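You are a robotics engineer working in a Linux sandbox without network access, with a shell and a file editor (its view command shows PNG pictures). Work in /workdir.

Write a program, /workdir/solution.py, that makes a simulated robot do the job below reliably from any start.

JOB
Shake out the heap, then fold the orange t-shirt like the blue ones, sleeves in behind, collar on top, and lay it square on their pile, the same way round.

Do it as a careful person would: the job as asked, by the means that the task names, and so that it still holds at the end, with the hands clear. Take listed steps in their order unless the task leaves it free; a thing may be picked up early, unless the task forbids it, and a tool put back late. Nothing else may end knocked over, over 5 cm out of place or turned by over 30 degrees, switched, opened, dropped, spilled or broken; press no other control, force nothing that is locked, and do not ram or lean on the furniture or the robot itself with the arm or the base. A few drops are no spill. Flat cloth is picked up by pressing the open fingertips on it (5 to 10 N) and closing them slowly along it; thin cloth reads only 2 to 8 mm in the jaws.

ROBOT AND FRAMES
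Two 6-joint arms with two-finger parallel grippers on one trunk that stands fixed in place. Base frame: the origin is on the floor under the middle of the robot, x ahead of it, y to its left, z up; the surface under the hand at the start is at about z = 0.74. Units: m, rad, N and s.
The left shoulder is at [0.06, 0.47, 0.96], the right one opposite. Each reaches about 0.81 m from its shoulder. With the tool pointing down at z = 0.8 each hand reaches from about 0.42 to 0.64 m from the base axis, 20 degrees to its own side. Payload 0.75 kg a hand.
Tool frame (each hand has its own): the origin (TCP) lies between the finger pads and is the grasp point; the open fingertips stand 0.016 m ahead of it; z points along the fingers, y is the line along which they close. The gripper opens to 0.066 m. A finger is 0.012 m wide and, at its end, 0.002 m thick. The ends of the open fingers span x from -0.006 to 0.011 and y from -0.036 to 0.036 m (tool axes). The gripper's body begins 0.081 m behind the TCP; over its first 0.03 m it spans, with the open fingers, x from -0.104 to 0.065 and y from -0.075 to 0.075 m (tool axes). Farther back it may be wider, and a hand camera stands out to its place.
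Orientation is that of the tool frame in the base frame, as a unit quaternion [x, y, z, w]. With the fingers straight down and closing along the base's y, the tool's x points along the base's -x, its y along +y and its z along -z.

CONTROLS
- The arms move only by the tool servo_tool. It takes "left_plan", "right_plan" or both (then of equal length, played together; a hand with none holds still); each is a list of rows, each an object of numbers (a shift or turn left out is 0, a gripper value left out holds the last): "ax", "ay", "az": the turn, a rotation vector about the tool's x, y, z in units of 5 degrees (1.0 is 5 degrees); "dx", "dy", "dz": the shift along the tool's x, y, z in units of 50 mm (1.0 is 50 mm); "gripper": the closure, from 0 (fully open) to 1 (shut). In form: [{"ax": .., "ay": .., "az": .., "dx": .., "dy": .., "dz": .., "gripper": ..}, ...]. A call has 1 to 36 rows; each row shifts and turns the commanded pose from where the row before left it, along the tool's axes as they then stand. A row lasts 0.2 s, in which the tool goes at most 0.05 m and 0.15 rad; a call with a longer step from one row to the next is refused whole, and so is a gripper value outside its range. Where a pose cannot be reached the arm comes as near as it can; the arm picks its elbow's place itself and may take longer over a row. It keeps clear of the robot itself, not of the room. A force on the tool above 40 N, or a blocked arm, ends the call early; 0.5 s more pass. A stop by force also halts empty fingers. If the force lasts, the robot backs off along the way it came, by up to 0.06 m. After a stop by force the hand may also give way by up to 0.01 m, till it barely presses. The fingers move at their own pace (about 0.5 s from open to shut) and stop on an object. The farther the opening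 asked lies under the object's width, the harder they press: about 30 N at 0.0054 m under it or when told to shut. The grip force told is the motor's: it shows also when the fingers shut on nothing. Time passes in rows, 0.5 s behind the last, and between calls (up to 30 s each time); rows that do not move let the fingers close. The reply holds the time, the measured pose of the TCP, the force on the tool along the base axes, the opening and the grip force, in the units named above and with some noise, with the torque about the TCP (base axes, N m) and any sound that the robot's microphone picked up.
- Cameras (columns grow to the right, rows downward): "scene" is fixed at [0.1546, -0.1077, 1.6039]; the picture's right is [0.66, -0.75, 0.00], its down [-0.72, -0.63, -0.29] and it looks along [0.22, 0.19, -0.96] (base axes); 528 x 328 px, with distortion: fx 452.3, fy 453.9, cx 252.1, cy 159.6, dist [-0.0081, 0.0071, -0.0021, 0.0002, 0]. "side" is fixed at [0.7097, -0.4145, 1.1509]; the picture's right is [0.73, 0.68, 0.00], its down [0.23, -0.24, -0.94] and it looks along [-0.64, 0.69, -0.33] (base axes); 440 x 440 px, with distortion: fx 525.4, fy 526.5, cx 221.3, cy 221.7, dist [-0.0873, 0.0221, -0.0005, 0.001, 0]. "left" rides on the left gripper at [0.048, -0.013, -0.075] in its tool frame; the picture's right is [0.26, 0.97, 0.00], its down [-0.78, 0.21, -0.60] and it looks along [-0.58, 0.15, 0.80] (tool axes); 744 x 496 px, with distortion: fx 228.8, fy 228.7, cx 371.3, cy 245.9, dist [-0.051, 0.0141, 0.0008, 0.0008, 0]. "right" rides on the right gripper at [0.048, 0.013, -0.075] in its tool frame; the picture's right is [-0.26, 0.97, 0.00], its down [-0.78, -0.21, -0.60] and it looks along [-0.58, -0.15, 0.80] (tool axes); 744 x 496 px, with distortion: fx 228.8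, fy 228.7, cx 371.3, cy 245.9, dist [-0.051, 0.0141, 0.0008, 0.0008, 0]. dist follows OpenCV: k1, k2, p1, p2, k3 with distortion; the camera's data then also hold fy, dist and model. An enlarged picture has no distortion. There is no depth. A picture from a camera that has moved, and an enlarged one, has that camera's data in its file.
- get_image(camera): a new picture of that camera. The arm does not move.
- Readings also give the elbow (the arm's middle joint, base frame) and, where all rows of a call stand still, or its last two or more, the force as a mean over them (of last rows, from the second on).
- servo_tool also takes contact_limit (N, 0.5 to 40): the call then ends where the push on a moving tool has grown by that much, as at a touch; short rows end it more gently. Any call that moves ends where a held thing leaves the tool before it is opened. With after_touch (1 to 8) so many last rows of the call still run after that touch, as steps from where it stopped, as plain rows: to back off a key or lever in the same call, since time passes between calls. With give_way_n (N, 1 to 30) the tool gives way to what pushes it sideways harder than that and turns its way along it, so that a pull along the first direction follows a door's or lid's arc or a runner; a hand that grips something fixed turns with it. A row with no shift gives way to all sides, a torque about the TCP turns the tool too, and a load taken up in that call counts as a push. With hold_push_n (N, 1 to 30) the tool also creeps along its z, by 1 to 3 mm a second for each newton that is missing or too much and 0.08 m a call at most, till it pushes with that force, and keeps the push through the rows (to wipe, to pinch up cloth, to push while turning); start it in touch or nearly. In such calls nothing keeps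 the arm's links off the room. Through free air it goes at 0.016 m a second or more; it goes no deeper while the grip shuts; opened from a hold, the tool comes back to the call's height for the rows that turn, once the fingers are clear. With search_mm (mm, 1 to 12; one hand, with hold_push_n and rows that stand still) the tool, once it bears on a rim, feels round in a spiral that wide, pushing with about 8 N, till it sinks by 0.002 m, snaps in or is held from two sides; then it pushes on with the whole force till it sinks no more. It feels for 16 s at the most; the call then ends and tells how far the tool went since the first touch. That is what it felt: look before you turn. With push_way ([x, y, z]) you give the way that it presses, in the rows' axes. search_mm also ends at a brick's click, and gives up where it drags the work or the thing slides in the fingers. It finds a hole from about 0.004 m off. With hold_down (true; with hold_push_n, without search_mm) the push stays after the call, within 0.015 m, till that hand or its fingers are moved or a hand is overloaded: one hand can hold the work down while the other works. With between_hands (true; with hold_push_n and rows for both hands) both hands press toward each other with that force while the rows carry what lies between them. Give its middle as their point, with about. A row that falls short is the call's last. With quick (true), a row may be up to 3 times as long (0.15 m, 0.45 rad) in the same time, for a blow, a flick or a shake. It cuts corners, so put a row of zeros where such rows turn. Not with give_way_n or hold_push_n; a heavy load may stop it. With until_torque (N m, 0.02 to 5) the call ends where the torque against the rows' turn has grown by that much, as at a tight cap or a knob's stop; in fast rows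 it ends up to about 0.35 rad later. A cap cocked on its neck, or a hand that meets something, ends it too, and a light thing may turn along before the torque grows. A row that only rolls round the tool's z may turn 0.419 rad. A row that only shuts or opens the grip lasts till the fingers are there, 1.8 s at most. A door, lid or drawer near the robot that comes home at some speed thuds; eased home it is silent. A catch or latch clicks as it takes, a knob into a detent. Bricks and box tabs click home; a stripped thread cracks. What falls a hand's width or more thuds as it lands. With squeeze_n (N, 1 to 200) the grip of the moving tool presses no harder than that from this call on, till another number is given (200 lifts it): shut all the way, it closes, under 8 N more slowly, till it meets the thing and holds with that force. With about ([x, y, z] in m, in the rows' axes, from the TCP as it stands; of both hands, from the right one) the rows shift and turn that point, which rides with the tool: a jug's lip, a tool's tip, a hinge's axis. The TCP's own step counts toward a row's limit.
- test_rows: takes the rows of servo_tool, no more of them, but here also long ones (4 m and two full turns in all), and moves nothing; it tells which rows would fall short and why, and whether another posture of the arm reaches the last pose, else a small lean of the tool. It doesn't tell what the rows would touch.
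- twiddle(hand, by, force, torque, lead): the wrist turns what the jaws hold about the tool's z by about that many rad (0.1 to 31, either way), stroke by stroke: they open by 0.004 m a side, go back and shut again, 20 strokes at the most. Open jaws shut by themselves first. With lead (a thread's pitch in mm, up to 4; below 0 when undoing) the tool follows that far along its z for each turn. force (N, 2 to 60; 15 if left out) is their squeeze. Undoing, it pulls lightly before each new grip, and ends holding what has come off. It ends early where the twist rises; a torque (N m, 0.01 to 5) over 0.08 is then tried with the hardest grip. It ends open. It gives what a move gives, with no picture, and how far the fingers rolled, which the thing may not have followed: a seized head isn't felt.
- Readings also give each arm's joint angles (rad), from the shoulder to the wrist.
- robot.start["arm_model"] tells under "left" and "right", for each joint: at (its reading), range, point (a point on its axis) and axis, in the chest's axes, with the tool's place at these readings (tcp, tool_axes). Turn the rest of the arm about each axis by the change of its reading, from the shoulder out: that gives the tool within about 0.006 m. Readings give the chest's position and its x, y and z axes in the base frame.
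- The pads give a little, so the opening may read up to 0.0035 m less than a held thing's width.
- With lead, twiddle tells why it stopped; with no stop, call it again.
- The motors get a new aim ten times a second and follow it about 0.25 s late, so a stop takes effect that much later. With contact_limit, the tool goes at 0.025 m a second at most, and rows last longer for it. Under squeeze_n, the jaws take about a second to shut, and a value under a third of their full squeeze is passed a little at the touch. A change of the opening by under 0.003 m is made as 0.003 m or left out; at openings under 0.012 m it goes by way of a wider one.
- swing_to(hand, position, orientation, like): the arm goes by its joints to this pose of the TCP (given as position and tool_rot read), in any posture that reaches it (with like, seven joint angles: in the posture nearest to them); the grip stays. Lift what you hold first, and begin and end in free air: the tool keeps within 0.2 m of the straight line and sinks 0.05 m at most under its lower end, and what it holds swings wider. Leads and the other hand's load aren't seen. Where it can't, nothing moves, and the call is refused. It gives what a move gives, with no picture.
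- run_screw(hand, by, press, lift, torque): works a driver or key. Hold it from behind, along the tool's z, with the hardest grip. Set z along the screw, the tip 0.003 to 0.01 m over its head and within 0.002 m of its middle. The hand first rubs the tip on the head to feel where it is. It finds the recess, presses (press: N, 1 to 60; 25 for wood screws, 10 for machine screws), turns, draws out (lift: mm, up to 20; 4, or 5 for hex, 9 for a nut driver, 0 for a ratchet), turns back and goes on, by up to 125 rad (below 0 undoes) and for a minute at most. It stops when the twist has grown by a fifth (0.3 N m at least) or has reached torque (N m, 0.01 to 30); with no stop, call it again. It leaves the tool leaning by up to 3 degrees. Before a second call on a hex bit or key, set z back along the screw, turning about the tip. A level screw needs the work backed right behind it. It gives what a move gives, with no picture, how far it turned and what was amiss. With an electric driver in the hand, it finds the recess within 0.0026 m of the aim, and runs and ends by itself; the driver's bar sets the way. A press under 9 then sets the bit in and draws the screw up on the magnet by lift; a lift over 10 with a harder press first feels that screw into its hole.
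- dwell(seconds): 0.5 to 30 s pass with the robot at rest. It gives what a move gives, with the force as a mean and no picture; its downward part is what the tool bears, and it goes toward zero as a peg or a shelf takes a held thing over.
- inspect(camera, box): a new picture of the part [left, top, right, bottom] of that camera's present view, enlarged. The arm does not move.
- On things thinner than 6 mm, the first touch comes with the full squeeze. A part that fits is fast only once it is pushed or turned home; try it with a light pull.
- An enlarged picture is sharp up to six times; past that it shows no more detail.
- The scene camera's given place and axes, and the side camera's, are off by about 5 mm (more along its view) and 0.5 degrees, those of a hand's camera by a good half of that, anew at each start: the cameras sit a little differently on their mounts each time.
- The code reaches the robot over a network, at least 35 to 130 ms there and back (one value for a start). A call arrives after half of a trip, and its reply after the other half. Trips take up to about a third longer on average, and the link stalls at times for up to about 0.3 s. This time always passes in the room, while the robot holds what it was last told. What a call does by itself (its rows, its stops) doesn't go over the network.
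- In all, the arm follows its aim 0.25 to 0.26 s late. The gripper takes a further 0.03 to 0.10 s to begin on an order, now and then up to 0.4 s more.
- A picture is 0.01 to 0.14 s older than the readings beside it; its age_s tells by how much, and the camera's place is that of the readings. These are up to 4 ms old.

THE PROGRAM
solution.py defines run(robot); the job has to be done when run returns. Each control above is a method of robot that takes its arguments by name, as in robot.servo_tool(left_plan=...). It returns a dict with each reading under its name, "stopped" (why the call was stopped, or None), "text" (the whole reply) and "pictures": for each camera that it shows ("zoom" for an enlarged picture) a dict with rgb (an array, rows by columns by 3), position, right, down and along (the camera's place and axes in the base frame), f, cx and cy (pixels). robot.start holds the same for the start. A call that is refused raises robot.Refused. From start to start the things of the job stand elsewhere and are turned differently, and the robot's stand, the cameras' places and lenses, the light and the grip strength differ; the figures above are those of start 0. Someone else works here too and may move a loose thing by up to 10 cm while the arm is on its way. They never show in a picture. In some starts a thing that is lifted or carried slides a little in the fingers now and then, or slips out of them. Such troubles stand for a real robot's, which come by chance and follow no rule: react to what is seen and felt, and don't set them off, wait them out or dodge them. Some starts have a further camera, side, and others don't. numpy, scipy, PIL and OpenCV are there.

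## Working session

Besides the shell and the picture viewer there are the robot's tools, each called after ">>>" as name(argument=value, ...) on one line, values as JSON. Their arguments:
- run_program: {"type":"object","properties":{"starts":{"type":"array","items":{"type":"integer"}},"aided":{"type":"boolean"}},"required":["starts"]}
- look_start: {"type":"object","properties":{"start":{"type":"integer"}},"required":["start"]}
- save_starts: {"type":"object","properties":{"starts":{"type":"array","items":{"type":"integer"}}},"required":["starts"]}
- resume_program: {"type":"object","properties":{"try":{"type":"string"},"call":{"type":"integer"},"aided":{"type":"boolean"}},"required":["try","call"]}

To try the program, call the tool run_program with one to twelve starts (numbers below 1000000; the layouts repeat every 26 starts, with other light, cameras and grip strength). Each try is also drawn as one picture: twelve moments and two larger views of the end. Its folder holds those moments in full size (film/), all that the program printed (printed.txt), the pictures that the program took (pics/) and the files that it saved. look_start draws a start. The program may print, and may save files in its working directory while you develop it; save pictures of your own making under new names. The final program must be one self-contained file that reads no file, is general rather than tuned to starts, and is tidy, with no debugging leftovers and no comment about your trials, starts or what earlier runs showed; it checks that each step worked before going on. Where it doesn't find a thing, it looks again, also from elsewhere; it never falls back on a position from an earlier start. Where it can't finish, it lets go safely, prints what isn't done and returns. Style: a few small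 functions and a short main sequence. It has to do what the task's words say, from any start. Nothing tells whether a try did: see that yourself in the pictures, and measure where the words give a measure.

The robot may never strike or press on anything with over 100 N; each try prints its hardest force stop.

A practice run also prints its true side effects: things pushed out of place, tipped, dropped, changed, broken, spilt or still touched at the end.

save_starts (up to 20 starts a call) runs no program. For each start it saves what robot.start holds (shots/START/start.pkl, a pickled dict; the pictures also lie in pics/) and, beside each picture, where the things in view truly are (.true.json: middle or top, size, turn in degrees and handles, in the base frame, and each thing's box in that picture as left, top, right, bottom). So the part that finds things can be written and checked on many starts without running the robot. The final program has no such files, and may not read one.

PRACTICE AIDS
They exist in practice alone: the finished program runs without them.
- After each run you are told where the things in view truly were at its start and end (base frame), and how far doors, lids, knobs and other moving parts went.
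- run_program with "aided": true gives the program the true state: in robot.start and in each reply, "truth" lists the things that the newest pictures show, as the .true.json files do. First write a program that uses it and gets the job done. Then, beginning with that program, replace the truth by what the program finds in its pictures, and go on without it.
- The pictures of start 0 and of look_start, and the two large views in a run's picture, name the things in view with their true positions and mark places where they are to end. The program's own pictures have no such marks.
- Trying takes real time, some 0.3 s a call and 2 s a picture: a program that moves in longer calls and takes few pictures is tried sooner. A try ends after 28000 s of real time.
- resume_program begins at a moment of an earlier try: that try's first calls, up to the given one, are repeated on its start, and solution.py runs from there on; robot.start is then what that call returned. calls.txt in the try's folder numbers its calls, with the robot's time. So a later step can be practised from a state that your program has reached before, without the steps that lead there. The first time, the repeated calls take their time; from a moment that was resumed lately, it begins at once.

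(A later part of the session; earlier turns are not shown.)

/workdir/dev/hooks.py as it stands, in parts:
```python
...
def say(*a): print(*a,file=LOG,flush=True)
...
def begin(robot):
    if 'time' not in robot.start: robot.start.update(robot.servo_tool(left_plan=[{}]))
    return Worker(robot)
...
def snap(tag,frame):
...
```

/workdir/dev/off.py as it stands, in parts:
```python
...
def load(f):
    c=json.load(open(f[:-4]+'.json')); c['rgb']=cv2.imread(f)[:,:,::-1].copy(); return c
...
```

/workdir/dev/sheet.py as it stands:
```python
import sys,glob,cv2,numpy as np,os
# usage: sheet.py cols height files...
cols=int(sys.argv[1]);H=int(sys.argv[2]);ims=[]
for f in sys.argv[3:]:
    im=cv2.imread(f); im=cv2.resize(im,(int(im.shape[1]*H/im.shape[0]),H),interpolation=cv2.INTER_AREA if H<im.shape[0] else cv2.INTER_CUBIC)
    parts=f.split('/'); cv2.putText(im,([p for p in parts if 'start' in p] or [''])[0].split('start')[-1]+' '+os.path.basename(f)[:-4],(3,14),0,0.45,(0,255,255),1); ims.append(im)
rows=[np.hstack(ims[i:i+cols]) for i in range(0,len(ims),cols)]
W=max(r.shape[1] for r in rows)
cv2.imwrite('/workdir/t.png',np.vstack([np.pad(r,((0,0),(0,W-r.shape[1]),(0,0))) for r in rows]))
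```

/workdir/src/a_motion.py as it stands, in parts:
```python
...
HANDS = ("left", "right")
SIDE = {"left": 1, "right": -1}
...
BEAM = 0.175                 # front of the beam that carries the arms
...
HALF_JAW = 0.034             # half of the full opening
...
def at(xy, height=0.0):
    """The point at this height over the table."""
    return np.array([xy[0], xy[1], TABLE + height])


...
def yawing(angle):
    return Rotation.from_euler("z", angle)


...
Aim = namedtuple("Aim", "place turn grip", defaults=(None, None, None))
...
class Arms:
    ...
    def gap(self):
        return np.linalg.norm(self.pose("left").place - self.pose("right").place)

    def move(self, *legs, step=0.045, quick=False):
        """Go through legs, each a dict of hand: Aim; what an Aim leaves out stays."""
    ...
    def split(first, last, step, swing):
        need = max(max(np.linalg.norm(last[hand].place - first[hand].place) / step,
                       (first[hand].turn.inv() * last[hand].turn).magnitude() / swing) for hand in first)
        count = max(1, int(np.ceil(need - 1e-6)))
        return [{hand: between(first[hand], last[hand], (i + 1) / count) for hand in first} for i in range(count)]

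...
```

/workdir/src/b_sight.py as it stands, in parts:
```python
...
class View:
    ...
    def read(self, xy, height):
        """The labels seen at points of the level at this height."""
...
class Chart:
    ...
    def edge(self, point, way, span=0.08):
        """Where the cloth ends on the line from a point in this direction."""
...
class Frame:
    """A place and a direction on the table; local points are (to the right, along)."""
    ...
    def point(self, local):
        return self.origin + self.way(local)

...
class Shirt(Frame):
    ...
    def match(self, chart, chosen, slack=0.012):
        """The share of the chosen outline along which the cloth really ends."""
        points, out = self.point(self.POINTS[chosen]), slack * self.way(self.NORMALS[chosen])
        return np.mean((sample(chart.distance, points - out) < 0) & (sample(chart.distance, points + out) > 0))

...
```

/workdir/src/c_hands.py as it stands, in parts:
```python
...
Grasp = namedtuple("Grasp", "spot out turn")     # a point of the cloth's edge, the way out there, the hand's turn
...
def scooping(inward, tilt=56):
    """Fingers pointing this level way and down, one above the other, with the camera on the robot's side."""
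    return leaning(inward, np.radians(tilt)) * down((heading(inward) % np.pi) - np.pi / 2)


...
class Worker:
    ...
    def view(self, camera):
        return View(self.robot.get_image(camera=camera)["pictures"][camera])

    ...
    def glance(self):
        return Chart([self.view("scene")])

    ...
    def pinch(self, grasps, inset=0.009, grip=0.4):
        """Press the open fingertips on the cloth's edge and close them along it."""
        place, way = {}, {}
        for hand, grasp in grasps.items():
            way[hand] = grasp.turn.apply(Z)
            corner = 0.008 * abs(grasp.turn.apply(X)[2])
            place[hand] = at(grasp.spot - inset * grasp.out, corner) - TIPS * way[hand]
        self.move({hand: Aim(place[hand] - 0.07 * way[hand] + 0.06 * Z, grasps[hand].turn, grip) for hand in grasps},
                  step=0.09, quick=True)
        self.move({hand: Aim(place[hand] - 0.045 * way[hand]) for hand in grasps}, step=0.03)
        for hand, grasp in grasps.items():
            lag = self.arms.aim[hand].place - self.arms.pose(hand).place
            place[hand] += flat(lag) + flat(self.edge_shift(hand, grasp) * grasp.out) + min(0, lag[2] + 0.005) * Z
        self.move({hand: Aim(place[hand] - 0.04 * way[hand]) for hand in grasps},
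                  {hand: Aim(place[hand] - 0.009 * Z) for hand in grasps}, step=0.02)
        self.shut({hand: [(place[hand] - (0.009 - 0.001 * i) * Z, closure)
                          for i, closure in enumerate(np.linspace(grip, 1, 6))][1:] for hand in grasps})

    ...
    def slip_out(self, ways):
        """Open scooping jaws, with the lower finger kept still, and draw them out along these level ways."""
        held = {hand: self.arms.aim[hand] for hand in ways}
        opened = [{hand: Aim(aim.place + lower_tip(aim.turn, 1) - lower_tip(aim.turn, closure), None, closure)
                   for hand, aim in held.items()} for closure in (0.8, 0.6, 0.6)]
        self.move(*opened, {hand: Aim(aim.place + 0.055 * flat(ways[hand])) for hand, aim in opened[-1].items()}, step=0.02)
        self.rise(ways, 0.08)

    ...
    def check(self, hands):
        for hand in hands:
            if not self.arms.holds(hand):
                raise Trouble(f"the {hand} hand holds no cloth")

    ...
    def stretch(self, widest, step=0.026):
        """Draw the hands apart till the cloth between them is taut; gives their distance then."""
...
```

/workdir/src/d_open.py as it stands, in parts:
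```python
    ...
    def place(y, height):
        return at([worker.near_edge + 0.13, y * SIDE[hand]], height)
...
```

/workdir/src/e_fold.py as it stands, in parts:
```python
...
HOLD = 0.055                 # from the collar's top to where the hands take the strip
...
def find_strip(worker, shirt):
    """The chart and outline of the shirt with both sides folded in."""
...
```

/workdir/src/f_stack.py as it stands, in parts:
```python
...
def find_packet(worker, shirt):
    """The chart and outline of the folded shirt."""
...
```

View /workdir/t.png

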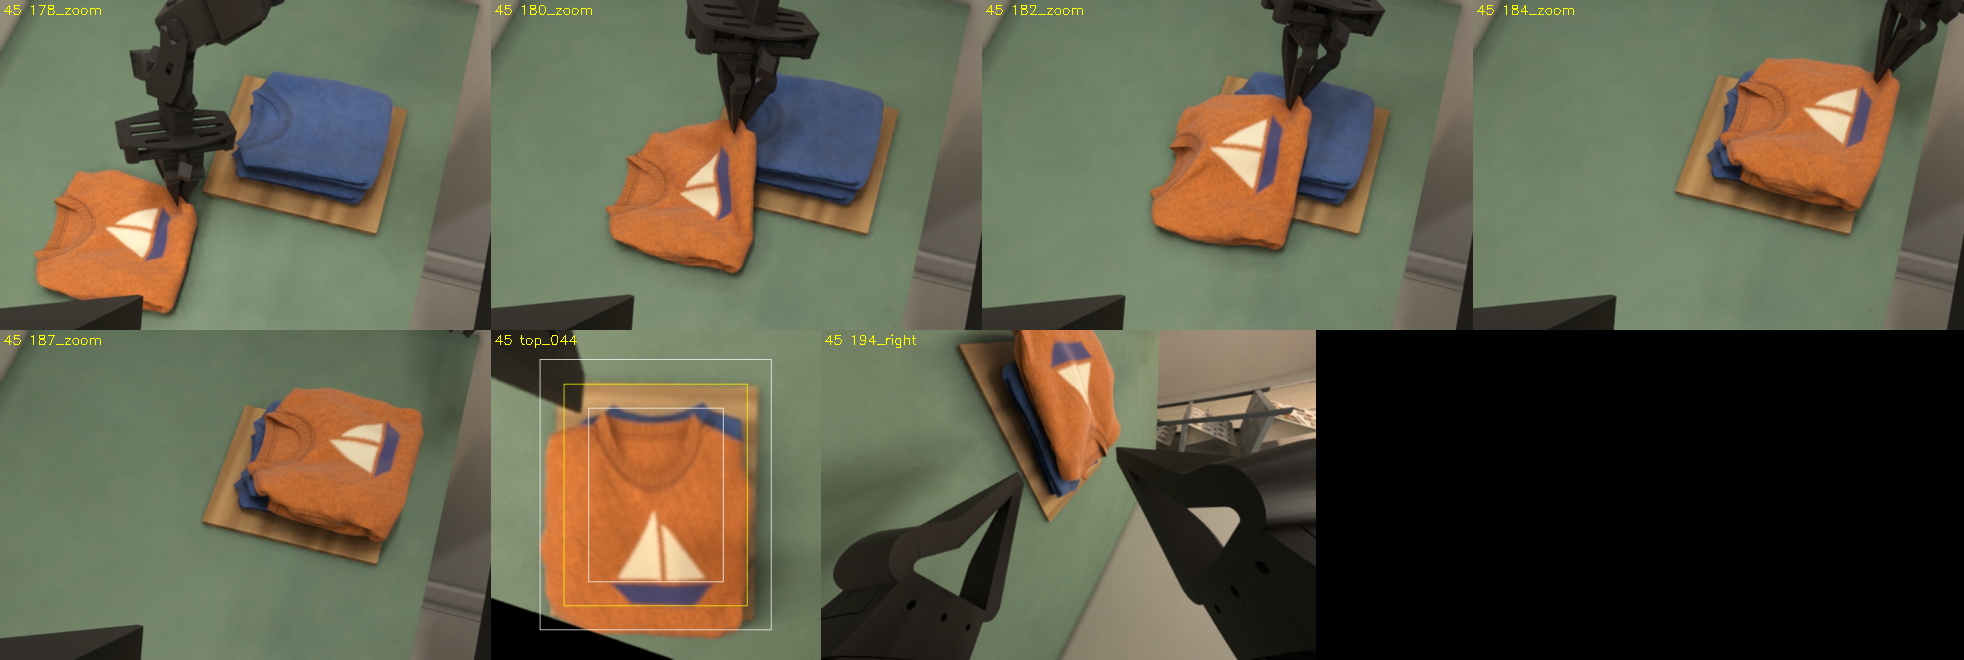

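```bash
cd /workdir; python3 - <<'E'
import re
p='src/c_hands.py'; s=open(p).read()
s=s.replace("corner = 0.008 * abs(grasp.turn.apply(X)[2])","corner = 0.008 * abs(grasp.turn.apply(X)[2]) + 0.7 * HALF_JAW * (1 - grip) * abs(grasp.turn.apply(Y)[2])")
open(p,'w').write(s)
E
cat > dev/r3.py <<'E'
def fold_across(worker, shirt):
    chart, strip = find_strip(worker, shirt)
    grasps = {}
    for hand in HANDS:
        out = SIDE[hand] * strip.across
        spot = chart.edge(strip.point([SIDE[hand] * strip.width / 2, strip.length / 2 - HOLD]), out)
        grasps[hand] = Grasp(spot, out, scooping(-out, 14))
    worker.pinch(grasps, inset=0.014, grip=0.25)
    for h in HANDS: worker.view(h)
    middle = sum(worker.arms.aim[hand].place[:2] for hand in HANDS) / 2

    def leg(ahead, height, roll, tilt=70, swing=0.0):
        return {hand: Aim(at(middle - ahead * strip.along + width / 2 * grasps[hand].out, height),
                          yawing(swing * SIDE[hand]) * scooping(-grasps[hand].out, tilt) * yawing(-SIDE[hand] * np.radians(roll)))
                for hand in HANDS}
    back = BEAM + 0.09 - middle[0]
    width = worker.arms.gap(); say('> gap',width)
    worker.move(leg(back / 2, 0.05, 5, 45), leg(back, 0.09, 40), step=0.03)
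    worker.view('side')
    width = worker.stretch(strip.width + 0.005, 0.01)
    say('> width',width)
    worker.move(leg(back + 0.03, 0.11, 80), leg(back + 0.10, 0.115, 115), leg(back + 0.19, 0.11, 135), step=0.03)
    worker.check(HANDS)
    hem = worker.glance().edge(strip.point([0, 0.08 - strip.length / 2]), -strip.along, 0.12)
    span = (middle - hem) @ strip.along + 0.055 - HOLD
    say('span',span,'hem',hem); snap('half',strip)
    worker.move(leg(span - 0.05, 0.09, 145, 66, 0.1), leg(span - 0.01, 0.055, 145, 60, 0.15), leg(span, 0.03, 145, 52, 0.15), step=0.03)
    worker.check(HANDS); worker.glance(); snap('half',strip)
    worker.slip_out({hand: grasp.out for hand, grasp in grasps.items()})
    return Frame(strip.origin, strip.angle - np.pi)
def run(robot):
    w=worker=begin(robot); w.near_edge=0.22
    try: find_packet(w,fold_across(w,Frame([0,0],np.pi)))
    except Trouble as e: say('TROUBLE',e)
E
./mk dev/r3.py; cat > ef <<'E'
#!/bin/bash
cd /workdir; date; D=$(ls -d runs/* | tail -1); grep -E "shut|stretch|END|TROUBLE|!!|^>|neatly|shift" $D/log.txt | sed -E 's/ F=\[[^]]*\]//g' | cut -c1-170; python3 dev/sheet.py ${2:-4} ${3:-360} $(ls $D/snap*.png) $(ls $D/pics/*.png | grep -v scene | tail -${1:-3})
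E
chmod +x ef; grep -n -B1 -A3 'STEP fold_across' runs/052_start45/log.txt | cut -c1-100
```

```text
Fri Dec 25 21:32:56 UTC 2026
98-87 [lift_off<slide] t=129.7 l:[0.354, -0.049, 0.818] e=[-4, 1, -15] o=65.5 F=[0.0, -1.1, -5.0] r:
99:STEP fold_across 87 t=130
100-88 [retire<survey] t=131.7 l:[0.443, 0.36, 1.146] e=[3, 0, -4] o=65.5 F=[-7.8, 0.9, -5.2] r:[0.4
101-  survey: area 0.077 print False blind 0 cam {'left': [-1.7, 2.3, 3.3], 'right': [0.0, 0.0, 0.0]
102-  truth neck [-0.002  0.201] own [[0.08, -0.196], [-0.061, -0.191], [0.027, 0.129], [-0.031, 0.0
```

>>> resume_program(try="052_start45", call=89, aided=true)

```text
start 45: the program ran to its end; ended at 158 s after 25 calls; force stops 1, the hardest at 43 N; side effects: none; picture: runs/055_start45/film.png
truly, at the start (base frame, m): orange t-shirt middle [0.381, -0.089, 0.774], its own corners (two of the hem, then the upper outer ends) [[0.313, -0.076, 0.742], [0.368, -0.087, 0.741], [0.39, -0.187, 0.741], [0.339, 0.003, 0.745]], the middle of its top edge [0.47, -0.113, 0.742], 21% lying open; folded blue t-shirt middle [0.463, -0.508, 0.779], turned -89.0 degrees
truly, at the end (base frame, m): orange t-shirt middle [0.539, -0.056, 0.754], its own corners (two of the hem, then the upper outer ends) [[0.624, 0.012, 0.747], [0.61, -0.119, 0.753], [0.532, -0.137, 0.748], [0.517, -0.011, 0.747]], the middle of its top edge [0.658, -0.065, 0.742], 30% lying open; folded blue t-shirt middle [0.463, -0.508, 0.779], turned -89.0 degrees; folded blue t-shirt middle [0.473, -0.504, 0.758], turned -91.0 degrees; pile board middle [0.468, -0.503, 0.744], turned -90.0 degrees
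```

```bash
cd /workdir; ./ef
```

```text
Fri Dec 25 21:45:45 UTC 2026
  ok: the sides are not folded in neatly [  0.468  -0.058 177.51    0.203   0.424   0.89 ]
  edge shift left 1 spot [0.315 0.034] lean 14 off 14
  edge shift right -10 spot [ 0.307 -0.15 ] lean 14 off 14
8 [shut<pinch] t=138.5 l:[0.315, 0.031, 0.76] e=[1, 10, 4] o=30.2 r:[0.308, -0.136, 0.764] e=[6, -7, 13] o=42.4 !! stopped in row 2 (right hand): the force on the tool pa
9 [shut<pinch] t=139.5 l:[0.314, 0.031, 0.76] e=[0, 0, 0] o=2.9 r:[0.307, -0.136, 0.764] e=[0, 0, 0] o=3.9 
> gap 0.16748355143117785
14 [stretch<fold_across] t=143.5 l:[0.269, 0.034, 0.834] e=[0, -4, 4] o=2.6 r:[0.262, -0.139, 0.831] e=[0, 0, 1] o=3.6 
15 [stretch<fold_across] t=144.3 l:[0.269, 0.04, 0.832] e=[-1, -4, 2] o=2.6 r:[0.261, -0.144, 0.83] e=[0, 0, 0] o=3.6 
16 [stretch<fold_across] t=145.1 l:[0.268, 0.046, 0.83] e=[-1, -3, 0] o=2.6 r:[0.261, -0.148, 0.83] e=[1, 0, 0] o=3.6 
17 [stretch<fold_across] t=145.9 l:[0.267, 0.051, 0.828] e=[-2, -3, -2] o=2.6 r:[0.26, -0.153, 0.829] e=[0, 1, -1] o=3.6 
> width 0.2043310304383551
  ok: the shirt is not folded neatly [ 0.555 -0.061 -6.71   0.225  0.23   0.874]
```

View /workdir/t.png

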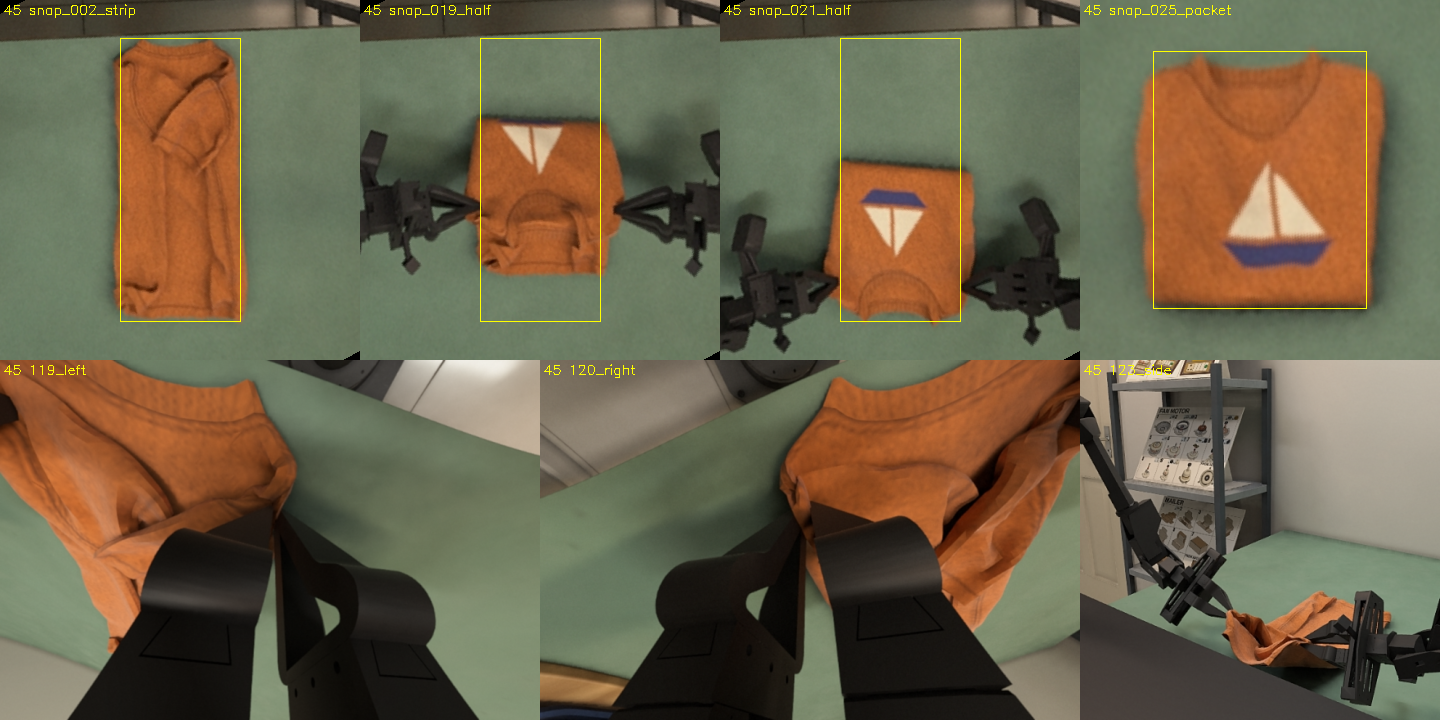

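```bash
cd /workdir; python3 - <<'E'
import re,glob,numpy as np,collections
rows=collections.defaultdict(list)
for f in glob.glob('runs/052_*/log.txt'):
    L=[l for l in open(f) if re.match(r'\d+ \[',l)]
    for i,l in enumerate(L):
        if '[shut<pinch]' in l and '[pinch<' in L[i-1]:
            who=re.search(r'pinch<(\w+)',L[i-1])[1]
            P=lambda l:{m[0]:(eval(m[1]),eval(m[2]),float(m[3]),eval(m[4])) for m in re.findall(r'([lr]):(\[.*?\]) e=(\[.*?\]) o=([\d.]+) F=(\[.*?\])',l)}
            a,b,c=P(L[i-2]),P(L[i-1]),P(l)
            for h in b: rows[who,h].append((a[h][1][2],b[h][1][2],round(b[h][3][2]),c[h][1][2],round(c[h][3][2]),c[h][2],'!' if '!!' in l else ''))
for k,v in sorted(rows.items()):
    print(k,len(v)); print('  ',' '.join('%d/%d/%dN>%d/%dN:%.1f%s'%r for r in v[:22]))
E
sed -n '/pinch</p' runs/055_start45/log.txt | cut -c1-200
```

```text
('fold_far_side', 'l') 5
   -2/13/9N>7/4N:2.7 0/9/8N>4/4N:4.9 -1/10/13N>6/4N:2.6 -1/11/9N>6/0N:3.5 -1/5/6N>0/3N:2.7
('fold_far_side', 'r') 5
   4/9/9N>5/4N:3.1 4/7/8N>3/4N:3.1 6/12/11N>8/8N:2.3 4/11/9N>6/4N:2.7 6/12/11N>7/7N:5.3
('take_flank', 'l') 15
   6/13/11N>8/5N:4.3 2/9/7N>5/2N:3.8 6/13/10N>7/5N:4.9 5/10/10N>6/5N:2.1 3/13/11N>8/5N:3.0 4/8/8N>3/4N:3.4 5/9/8N>3/4N:2.8 6/5/6N>1/2N:3.8 4/8/10N>2/4N:2.9 -3/13/9N>7/3N:3.6 6/10/8N>6/4N:2.5 3/9/8N>4/4N:2.8 4/9/7N>4/3N:2.2 1/18/11N>11/4N:2.4 4/7/8N>3/4N:2.7
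('take_flank', 'r') 4
   7/13/10N>8/7N:3.0 6/10/10N>6/5N:3.2 3/14/11N>8/7N:4.7 4/13/12N>7/7N:2.2
('take_tip', 'l') 32
   8/18/14N>13/9N:6.9 5/13/10N>8/6N:3.7 9/15/12N>11/8N:4.9 9/14/12N>9/7N:3.8 10/16/16N>11/10N:4.9 10/14/11N>10/7N:2.8 6/14/17N>10/10N:5.9 6/13/12N>8/7N:6.1 5/14/12N>10/7N:2.6 6/13/11N>8/6N:2.6 6/15/25N>11/10N:8.1 5/12/9N>7/6N:2.6 5/14/13N>8/8N:2.3 7/16/12N>11/9N:3.2 4/15/18N>11/8N:4.4 3/15/12N>10/7N:6.7 5/14/12N>9/8N:2.8 1/13/12N>8/6N:2.3 8/12/9N>9/7N:7.2 4/9/12N>4/4N:2.2 7/12/12N>8/6N:4.8 7/11/11N>7/6N:5.9
('take_tip', 'r') 16
   7/12/11N>7/7N:2.3 6/13/10N>8/6N:6.6 7/14/13N>9/6N:2.8 6/11/8N>7/6N:3.6 6/17/14N>11/9N:2.3 6/15/11N>8/5N:2.9 6/12/9N>7/4N:2.9 6/9/6N>6/5N:3.5 6/10/6N>6/6N:3.9 5/10/11N>5/6N:3.6 7/12/8N>7/4N:2.7 3/13/15N>9/7N:4.7 9/18/15N>13/9N:3.4 5/14/11N>9/6N:6.0 5/12/10N>7/6N:5.7 8/13/9N>9/6N:6.8
3 [pinch<fold_across] t=134.7 l:[0.309, 0.047, 0.887] e=[-6, 7, -1] o=49.4 F=[-5.1, 7.2, 0.4] r:[0.31, -0.16, 0.899] e=[4, -3, 11] o=49.9 F=[0.8, 0.9, 2.8] 
4 [pinch<fold_across] t=135.9 l:[0.316, 0.038, 0.808] e=[1, 3, 4] o=49.4 F=[-0.1, -1.1, 3.5] r:[0.313, -0.152, 0.814] e=[6, -1, 10] o=49.9 F=[0.7, 1.2, 3.4] 
7 [pinch<fold_across] t=137.6 l:[0.314, 0.032, 0.762] e=[0, 10, 11] o=51.2 F=[-11.0, 21.6, 25.1] r:[0.306, -0.136, 0.764] e=[5, -7, 19] o=51.5 F=[-11.5, -17.4, 33.0] 
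```

```bash
cd /workdir; python3 - <<'E'
import json,glob,numpy as np
for s in list(range(26)):
    T={}
    for f in glob.glob(f'shots/{s}/pics/*.true.json'):
        d=json.load(open(f)); d=d if isinstance(d,list) else d.get('things',d)
        for t in d: T[t['name']]=t
    b=T.get('pile board'); o=T.get('orange t-shirt')
    g=lambda t:t and np.round((t.get('centre') or t.get('middle'))[:2],2).tolist()
    print(s,g(b),b and b.get('turn',b.get('turn_deg',b.get('yaw'))),g(o),end=' | ')
print(list(T['orange t-shirt'].keys()))
E
python3 dev/sheet.py 3 360 runs/054_start45/snap*packet.png runs/054_start45/pics/$(ls runs/054_start45/pics | grep 'right.png' | tail -4 | head -1); grep -E 'sweep|slide' runs/054_start45/log.txt | cut -c1-130
```

```text
0 None None [0.35, -0.04] | 1 None None [0.39, 0.08] | 2 [0.42, -0.61] -90.0 [0.33, -0.14] | 3 [0.42, -0.4] -90.0 [0.34, 0.11] | 4 [0.47, -0.46] -90.0 [0.39, -0.0] | 5 [0.42, -0.41] -90.0 [0.33, 0.06] | 6 None None [0.39, -0.02] | 7 None None [0.44, -0.06] | 8 None None [0.32, -0.16] | 9 [0.47, -0.45] -90.0 [0.38, 0.09] | 10 None None [0.34, 0.11] | 11 [0.42, -0.55] -90.0 [0.33, 0.0] | 12 [0.42, -0.61] -90.0 [0.35, -0.17] | 13 None None [0.39, -0.11] | 14 None None [0.4, 0.0] | 15 None None [0.45, 0.0] | 16 [0.46, -0.46] -91.0 [0.39, -0.02] | 17 None None [0.31, 0.18] | 18 [0.41, -0.51] -94.0 [0.35, 0.04] | 19 None None [0.38, -0.09] | 20 [0.47, -0.55] -90.0 [0.39, -0.04] | 21 None None [0.39, -0.04] | 22 None None [0.4, -0.03] | 23 [0.42, -0.5] -89.0 [0.32, -0.08] | 24 None None [0.42, 0.06] | 25 None None [0.37, 0.1] | ['name', 'centre', 'corners', 'top_z', 'own_corners', 'lies_open', 'neck', 'box']
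16 [sweep<slide] t=175.8 r:[0.506, -0.083, 0.88] e=[-3, -6, 6] o=65.8 F=[-7.5, -7.5, 0.6] 
17 [sweep<slide] t=177.5 r:[0.517, -0.075, 0.773] e=[8, 3, 22] o=65.8 F=[-8.2, -7.7, 12.5] 
18 [sweep<slide] t=181.7 r:[0.687, -0.272, 0.773] e=[5, 9, 22] o=65.8 F=[-13.0, -1.6, 6.9] 
19 [slide<run] t=182.5 r:[0.691, -0.276, 0.773] e=[5, 12, 22] o=65.8 F=[-14.6, -0.9, 6.3] 
20 [lift_off<slide] t=183.9 r:[0.691, -0.281, 0.838] e=[0, -4, -5] o=65.8 F=[-0.7, -1.1, -3.6] 
```

View /workdir/t.png

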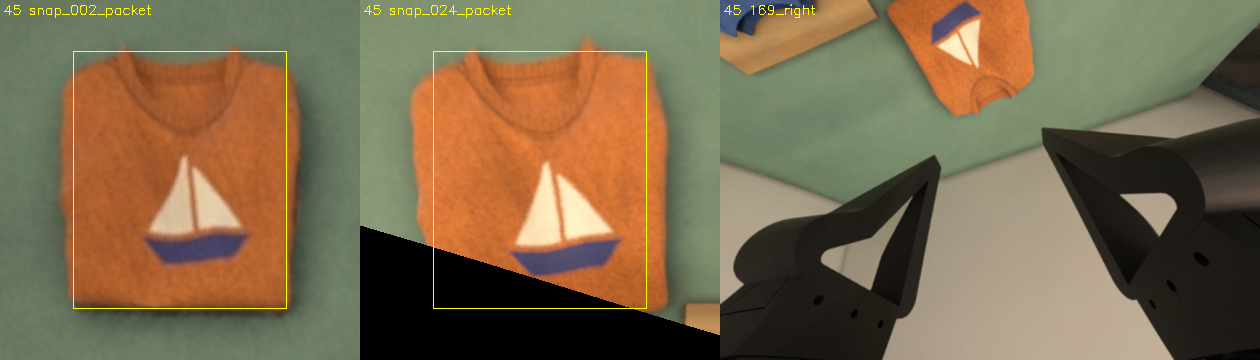

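```bash
cd /workdir; ./snaps 052 spread:0,smooth:0,smooth:-1 200 39,40,42,44,45,46,47,48,49; for s in 47 48 49 51; do echo == $s; grep -E 'STEP|NO:|TROUBLE|ok:|^spread' runs/052_start$s/log.txt | cut -c1-110 | head -22; done
```

```text
== 47
STEP shake_out 2 t=2
STEP lay_flat 40 t=65
  ok: the shirt has not fallen open 0.944
  ok: the right hand has not got the hem's corner [0.028 0.089]
spread [ 0.455 -0.278] 98 0.62 False
STEP smooth_out 59 t=97
STEP fold_far_side 65 t=104
  ok: the shirt does not lie flat on its face 0.761
  ok: the near side is not folded straight 0.009 [-0.077 -0.093]
STEP turn_strip 78 t=120
  ok: the sides are not folded in neatly [ 0.427 -0.066 96.953  0.185  0.423  0.848]
STEP fold_across 85 t=133
  ok: the sides are not folded in neatly [  0.467  -0.067 180.807   0.184   0.435   0.841]
TROUBLE stopped in row 1 (right hand): the force on the tool passed its limit at 40 N (the readings are from a
STEP fold_across 98 t=147
  ok: the sides are not folded in neatly [  0.467  -0.067 180.807   0.184   0.435   0.84 ]
TROUBLE stopped in row 1 (right hand): the force on the tool passed its limit at 40 N (the readings are from a
STEP fold_across 109 t=158
  ok: the sides are not folded in neatly [  0.467  -0.067 180.836   0.185   0.435   0.84 ]
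STEP stack 138 t=187
  ok: the shirt is not folded neatly [ 0.502 -0.071  0.     0.22   0.207  0.83 ]
  ok: the shirt is not folded neatly [ 0.437 -0.092  4.16   0.218  0.212  0.823]
== 48
STEP shake_out 2 t=2
STEP lay_flat 41 t=63
  ok: the shirt has not fallen open 0.608
  ok: the right hand has not got the hem's corner [0.    0.041]
spread [ 0.432 -0.242] 99 0.6 False
STEP smooth_out 63 t=96
STEP fold_far_side 69 t=103
  ok: the shirt does not lie flat on its face 0.723
  NO: the near side is not folded straight 0.006 [-0.1   -0.054]
TROUBLE the near side is not folded straight
STEP lay_flat 71 t=105
  ok: the shirt has not fallen open 0.608
spread [ 0.43  -0.245] 105 0.6 False
STEP smooth_out 92 t=136
STEP fold_far_side 98 t=144
  NO: the shirt does not lie flat on its face 0.66
TROUBLE the shirt does not lie flat on its face
STEP lay_flat 100 t=145
  ok: the shirt has not fallen open 0.632
spread [ 0.436 -0.25 ] 104 0.65 False
STEP smooth_out 121 t=176
STEP fold_far_side 127 t=183
== 49
STEP shake_out 2 t=2
STEP lay_flat 41 t=64
  ok: the shirt has not fallen open 0.656
  NO: the right hand has not got the hem's corner [-0.261 -0.073]
TROUBLE the right hand has not got the hem's corner
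STEP shake_out 47 t=70
STEP lay_flat 86 t=131
  ok: the shirt has not fallen open 0.88
  ok: the right hand has not got the hem's corner [0.036 0.04 ]
spread [ 0.387 -0.267] 89 0.48 False
STEP smooth_out 107 t=168
STEP fold_far_side 113 t=175
  NO: the shirt does not lie flat on its face 0.509
TROUBLE the shirt does not lie flat on its face
== 51
STEP shake_out 2 t=2
STEP lay_flat 42 t=69
  NO: the shirt has not fallen open 0.368
TROUBLE the shirt has not fallen open
STEP shake_out 48 t=76
STEP lay_flat 88 t=140
  NO: the shirt has not fallen open 0.448
TROUBLE the shirt has not fallen open
```

View /workdir/t.png

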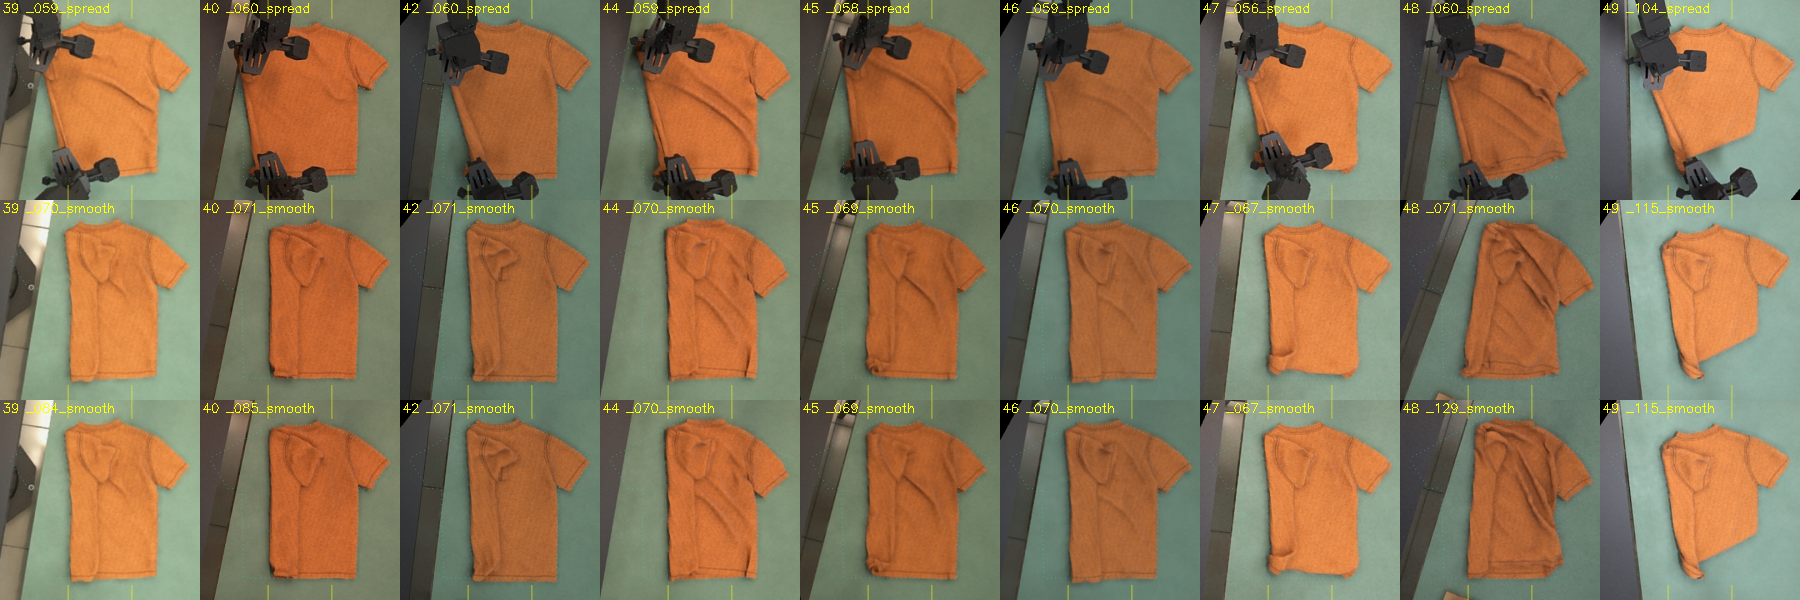

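```bash
cd /workdir; python3 - <<'E'
import glob,cv2,numpy as np
rows=[]
for s,n in((51,10),(49,10),(48,10)):
    fs=[f for f in sorted(glob.glob(f'runs/052_start{s}/pics/*scene.png'))][2:2+n]
    ims=[cv2.resize(cv2.imread(f)[:,60:],(280,196),interpolation=cv2.INTER_AREA) for f in fs[:7]]
    for im,f in zip(ims,fs): cv2.putText(im,f'{s} '+f.split('/')[-1][:3],(2,12),0,.45,(0,255,255))
    rows.append(np.hstack(ims))
    if s==51:
        ims=[cv2.resize(cv2.imread(f)[:,60:],(280,196),interpolation=cv2.INTER_AREA) for f in fs[7:]]
        rows.append(np.hstack(ims+[ims[0]*0]*(7-len(ims)))) if ims else 0
cv2.imwrite('t.png',np.vstack(rows))
E
grep -E 'stretch' runs/052_start51/log.txt | sed -E 's/ F=\[[^]]*\]//g' | cut -c1-140 | tail -3;  for s in 39 42 47 48 49 51; do grep -E 'stretch<shake' runs/052_start$s/log.txt | wc -l; done
```

```text
83 [stretch<shake_out] t=131.9 l:[0.505, 0.34, 1.172] e=[5, -6, -8] o=2.9 r:[0.5, -0.135, 1.171] e=[0, 5, -9] o=2.9 
84 [stretch<shake_out] t=132.7 l:[0.505, 0.351, 1.173] e=[5, -8, -7] o=3.2 r:[0.5, -0.145, 1.171] e=[-1, 8, -9] o=2.9 
85 [stretch<shake_out] t=133.6 l:[0.504, 0.36, 1.173] e=[4, -12, -7] o=3.2 r:[0.496, -0.153, 1.171] e=[-4, 13, -9] o=2.9 
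5
6
4
5
10
12
```

View /workdir/t.png

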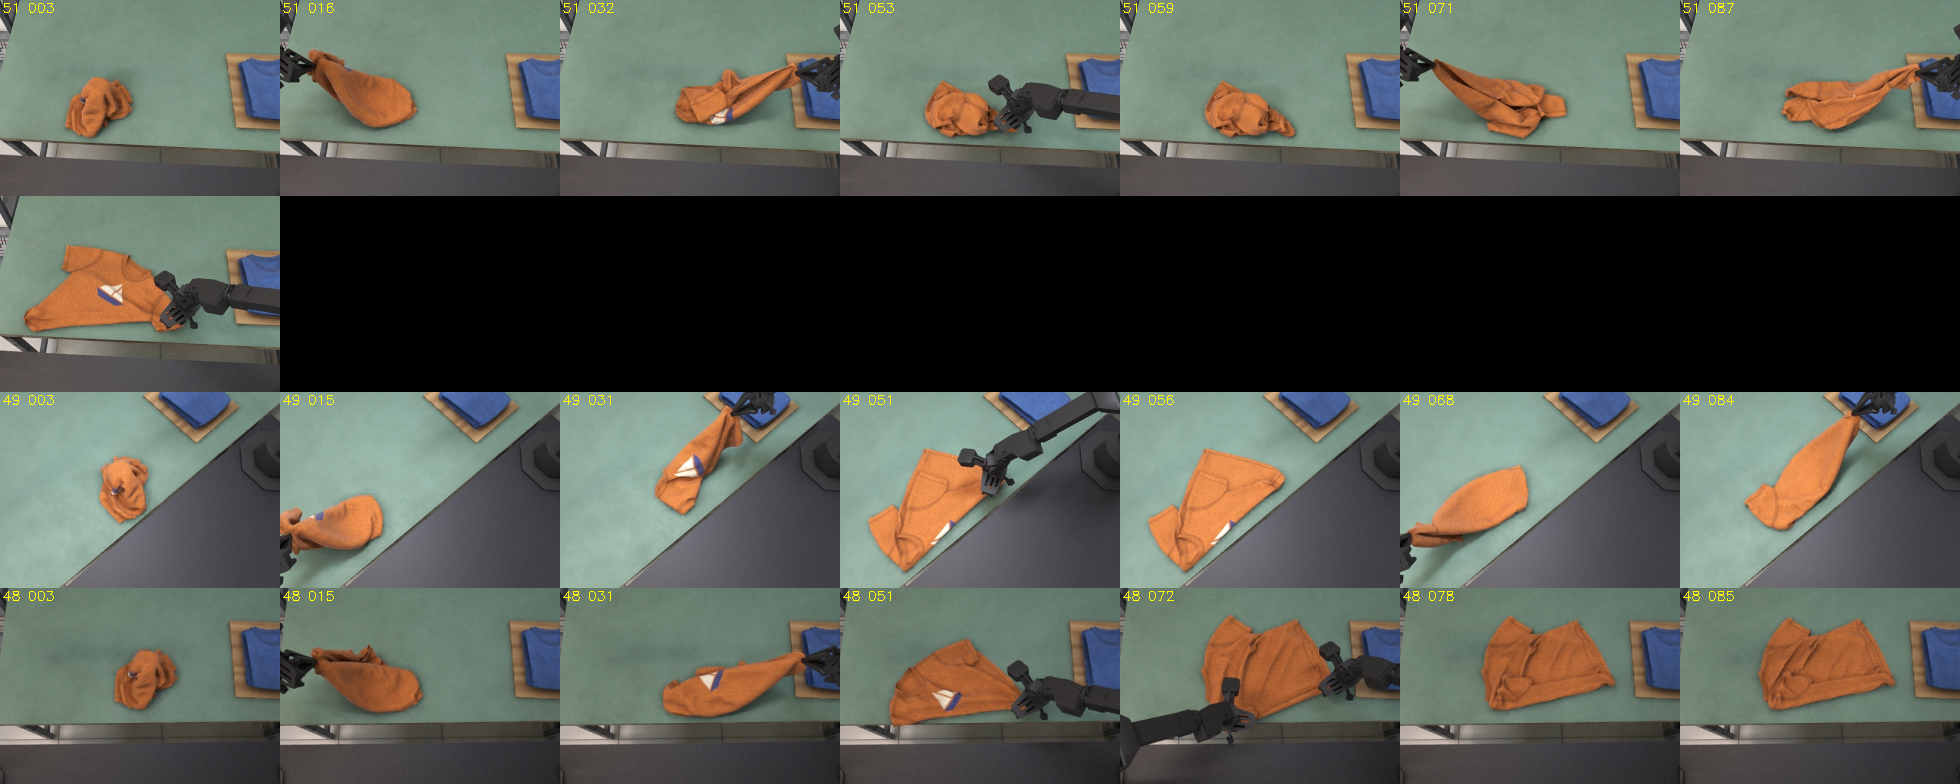

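```bash
cd /workdir; sed -E 's/ F=\[[^]]*\]//g' runs/052_start51/log.txt | sed -n '/^26 /,/^44 /p' | cut -c1-170 | grep -v 'shift'; sed -n 36,44p runs/052_start51/calls.txt | tr '\n' ';'; python3 dev/sheet.py 3 260 runs/052_start51/film/0[3-5]*.png
```

```text
36 58.4 s servo_tool;37 59.2 s servo_tool;38 60.1 s servo_tool;39 61.0 s servo_tool;40 66.2 s servo_tool;41 67.5 s servo_tool;42 68.7 s servo_tool;43 70.4 s servo_tool;44 70.5 s get_image;
```

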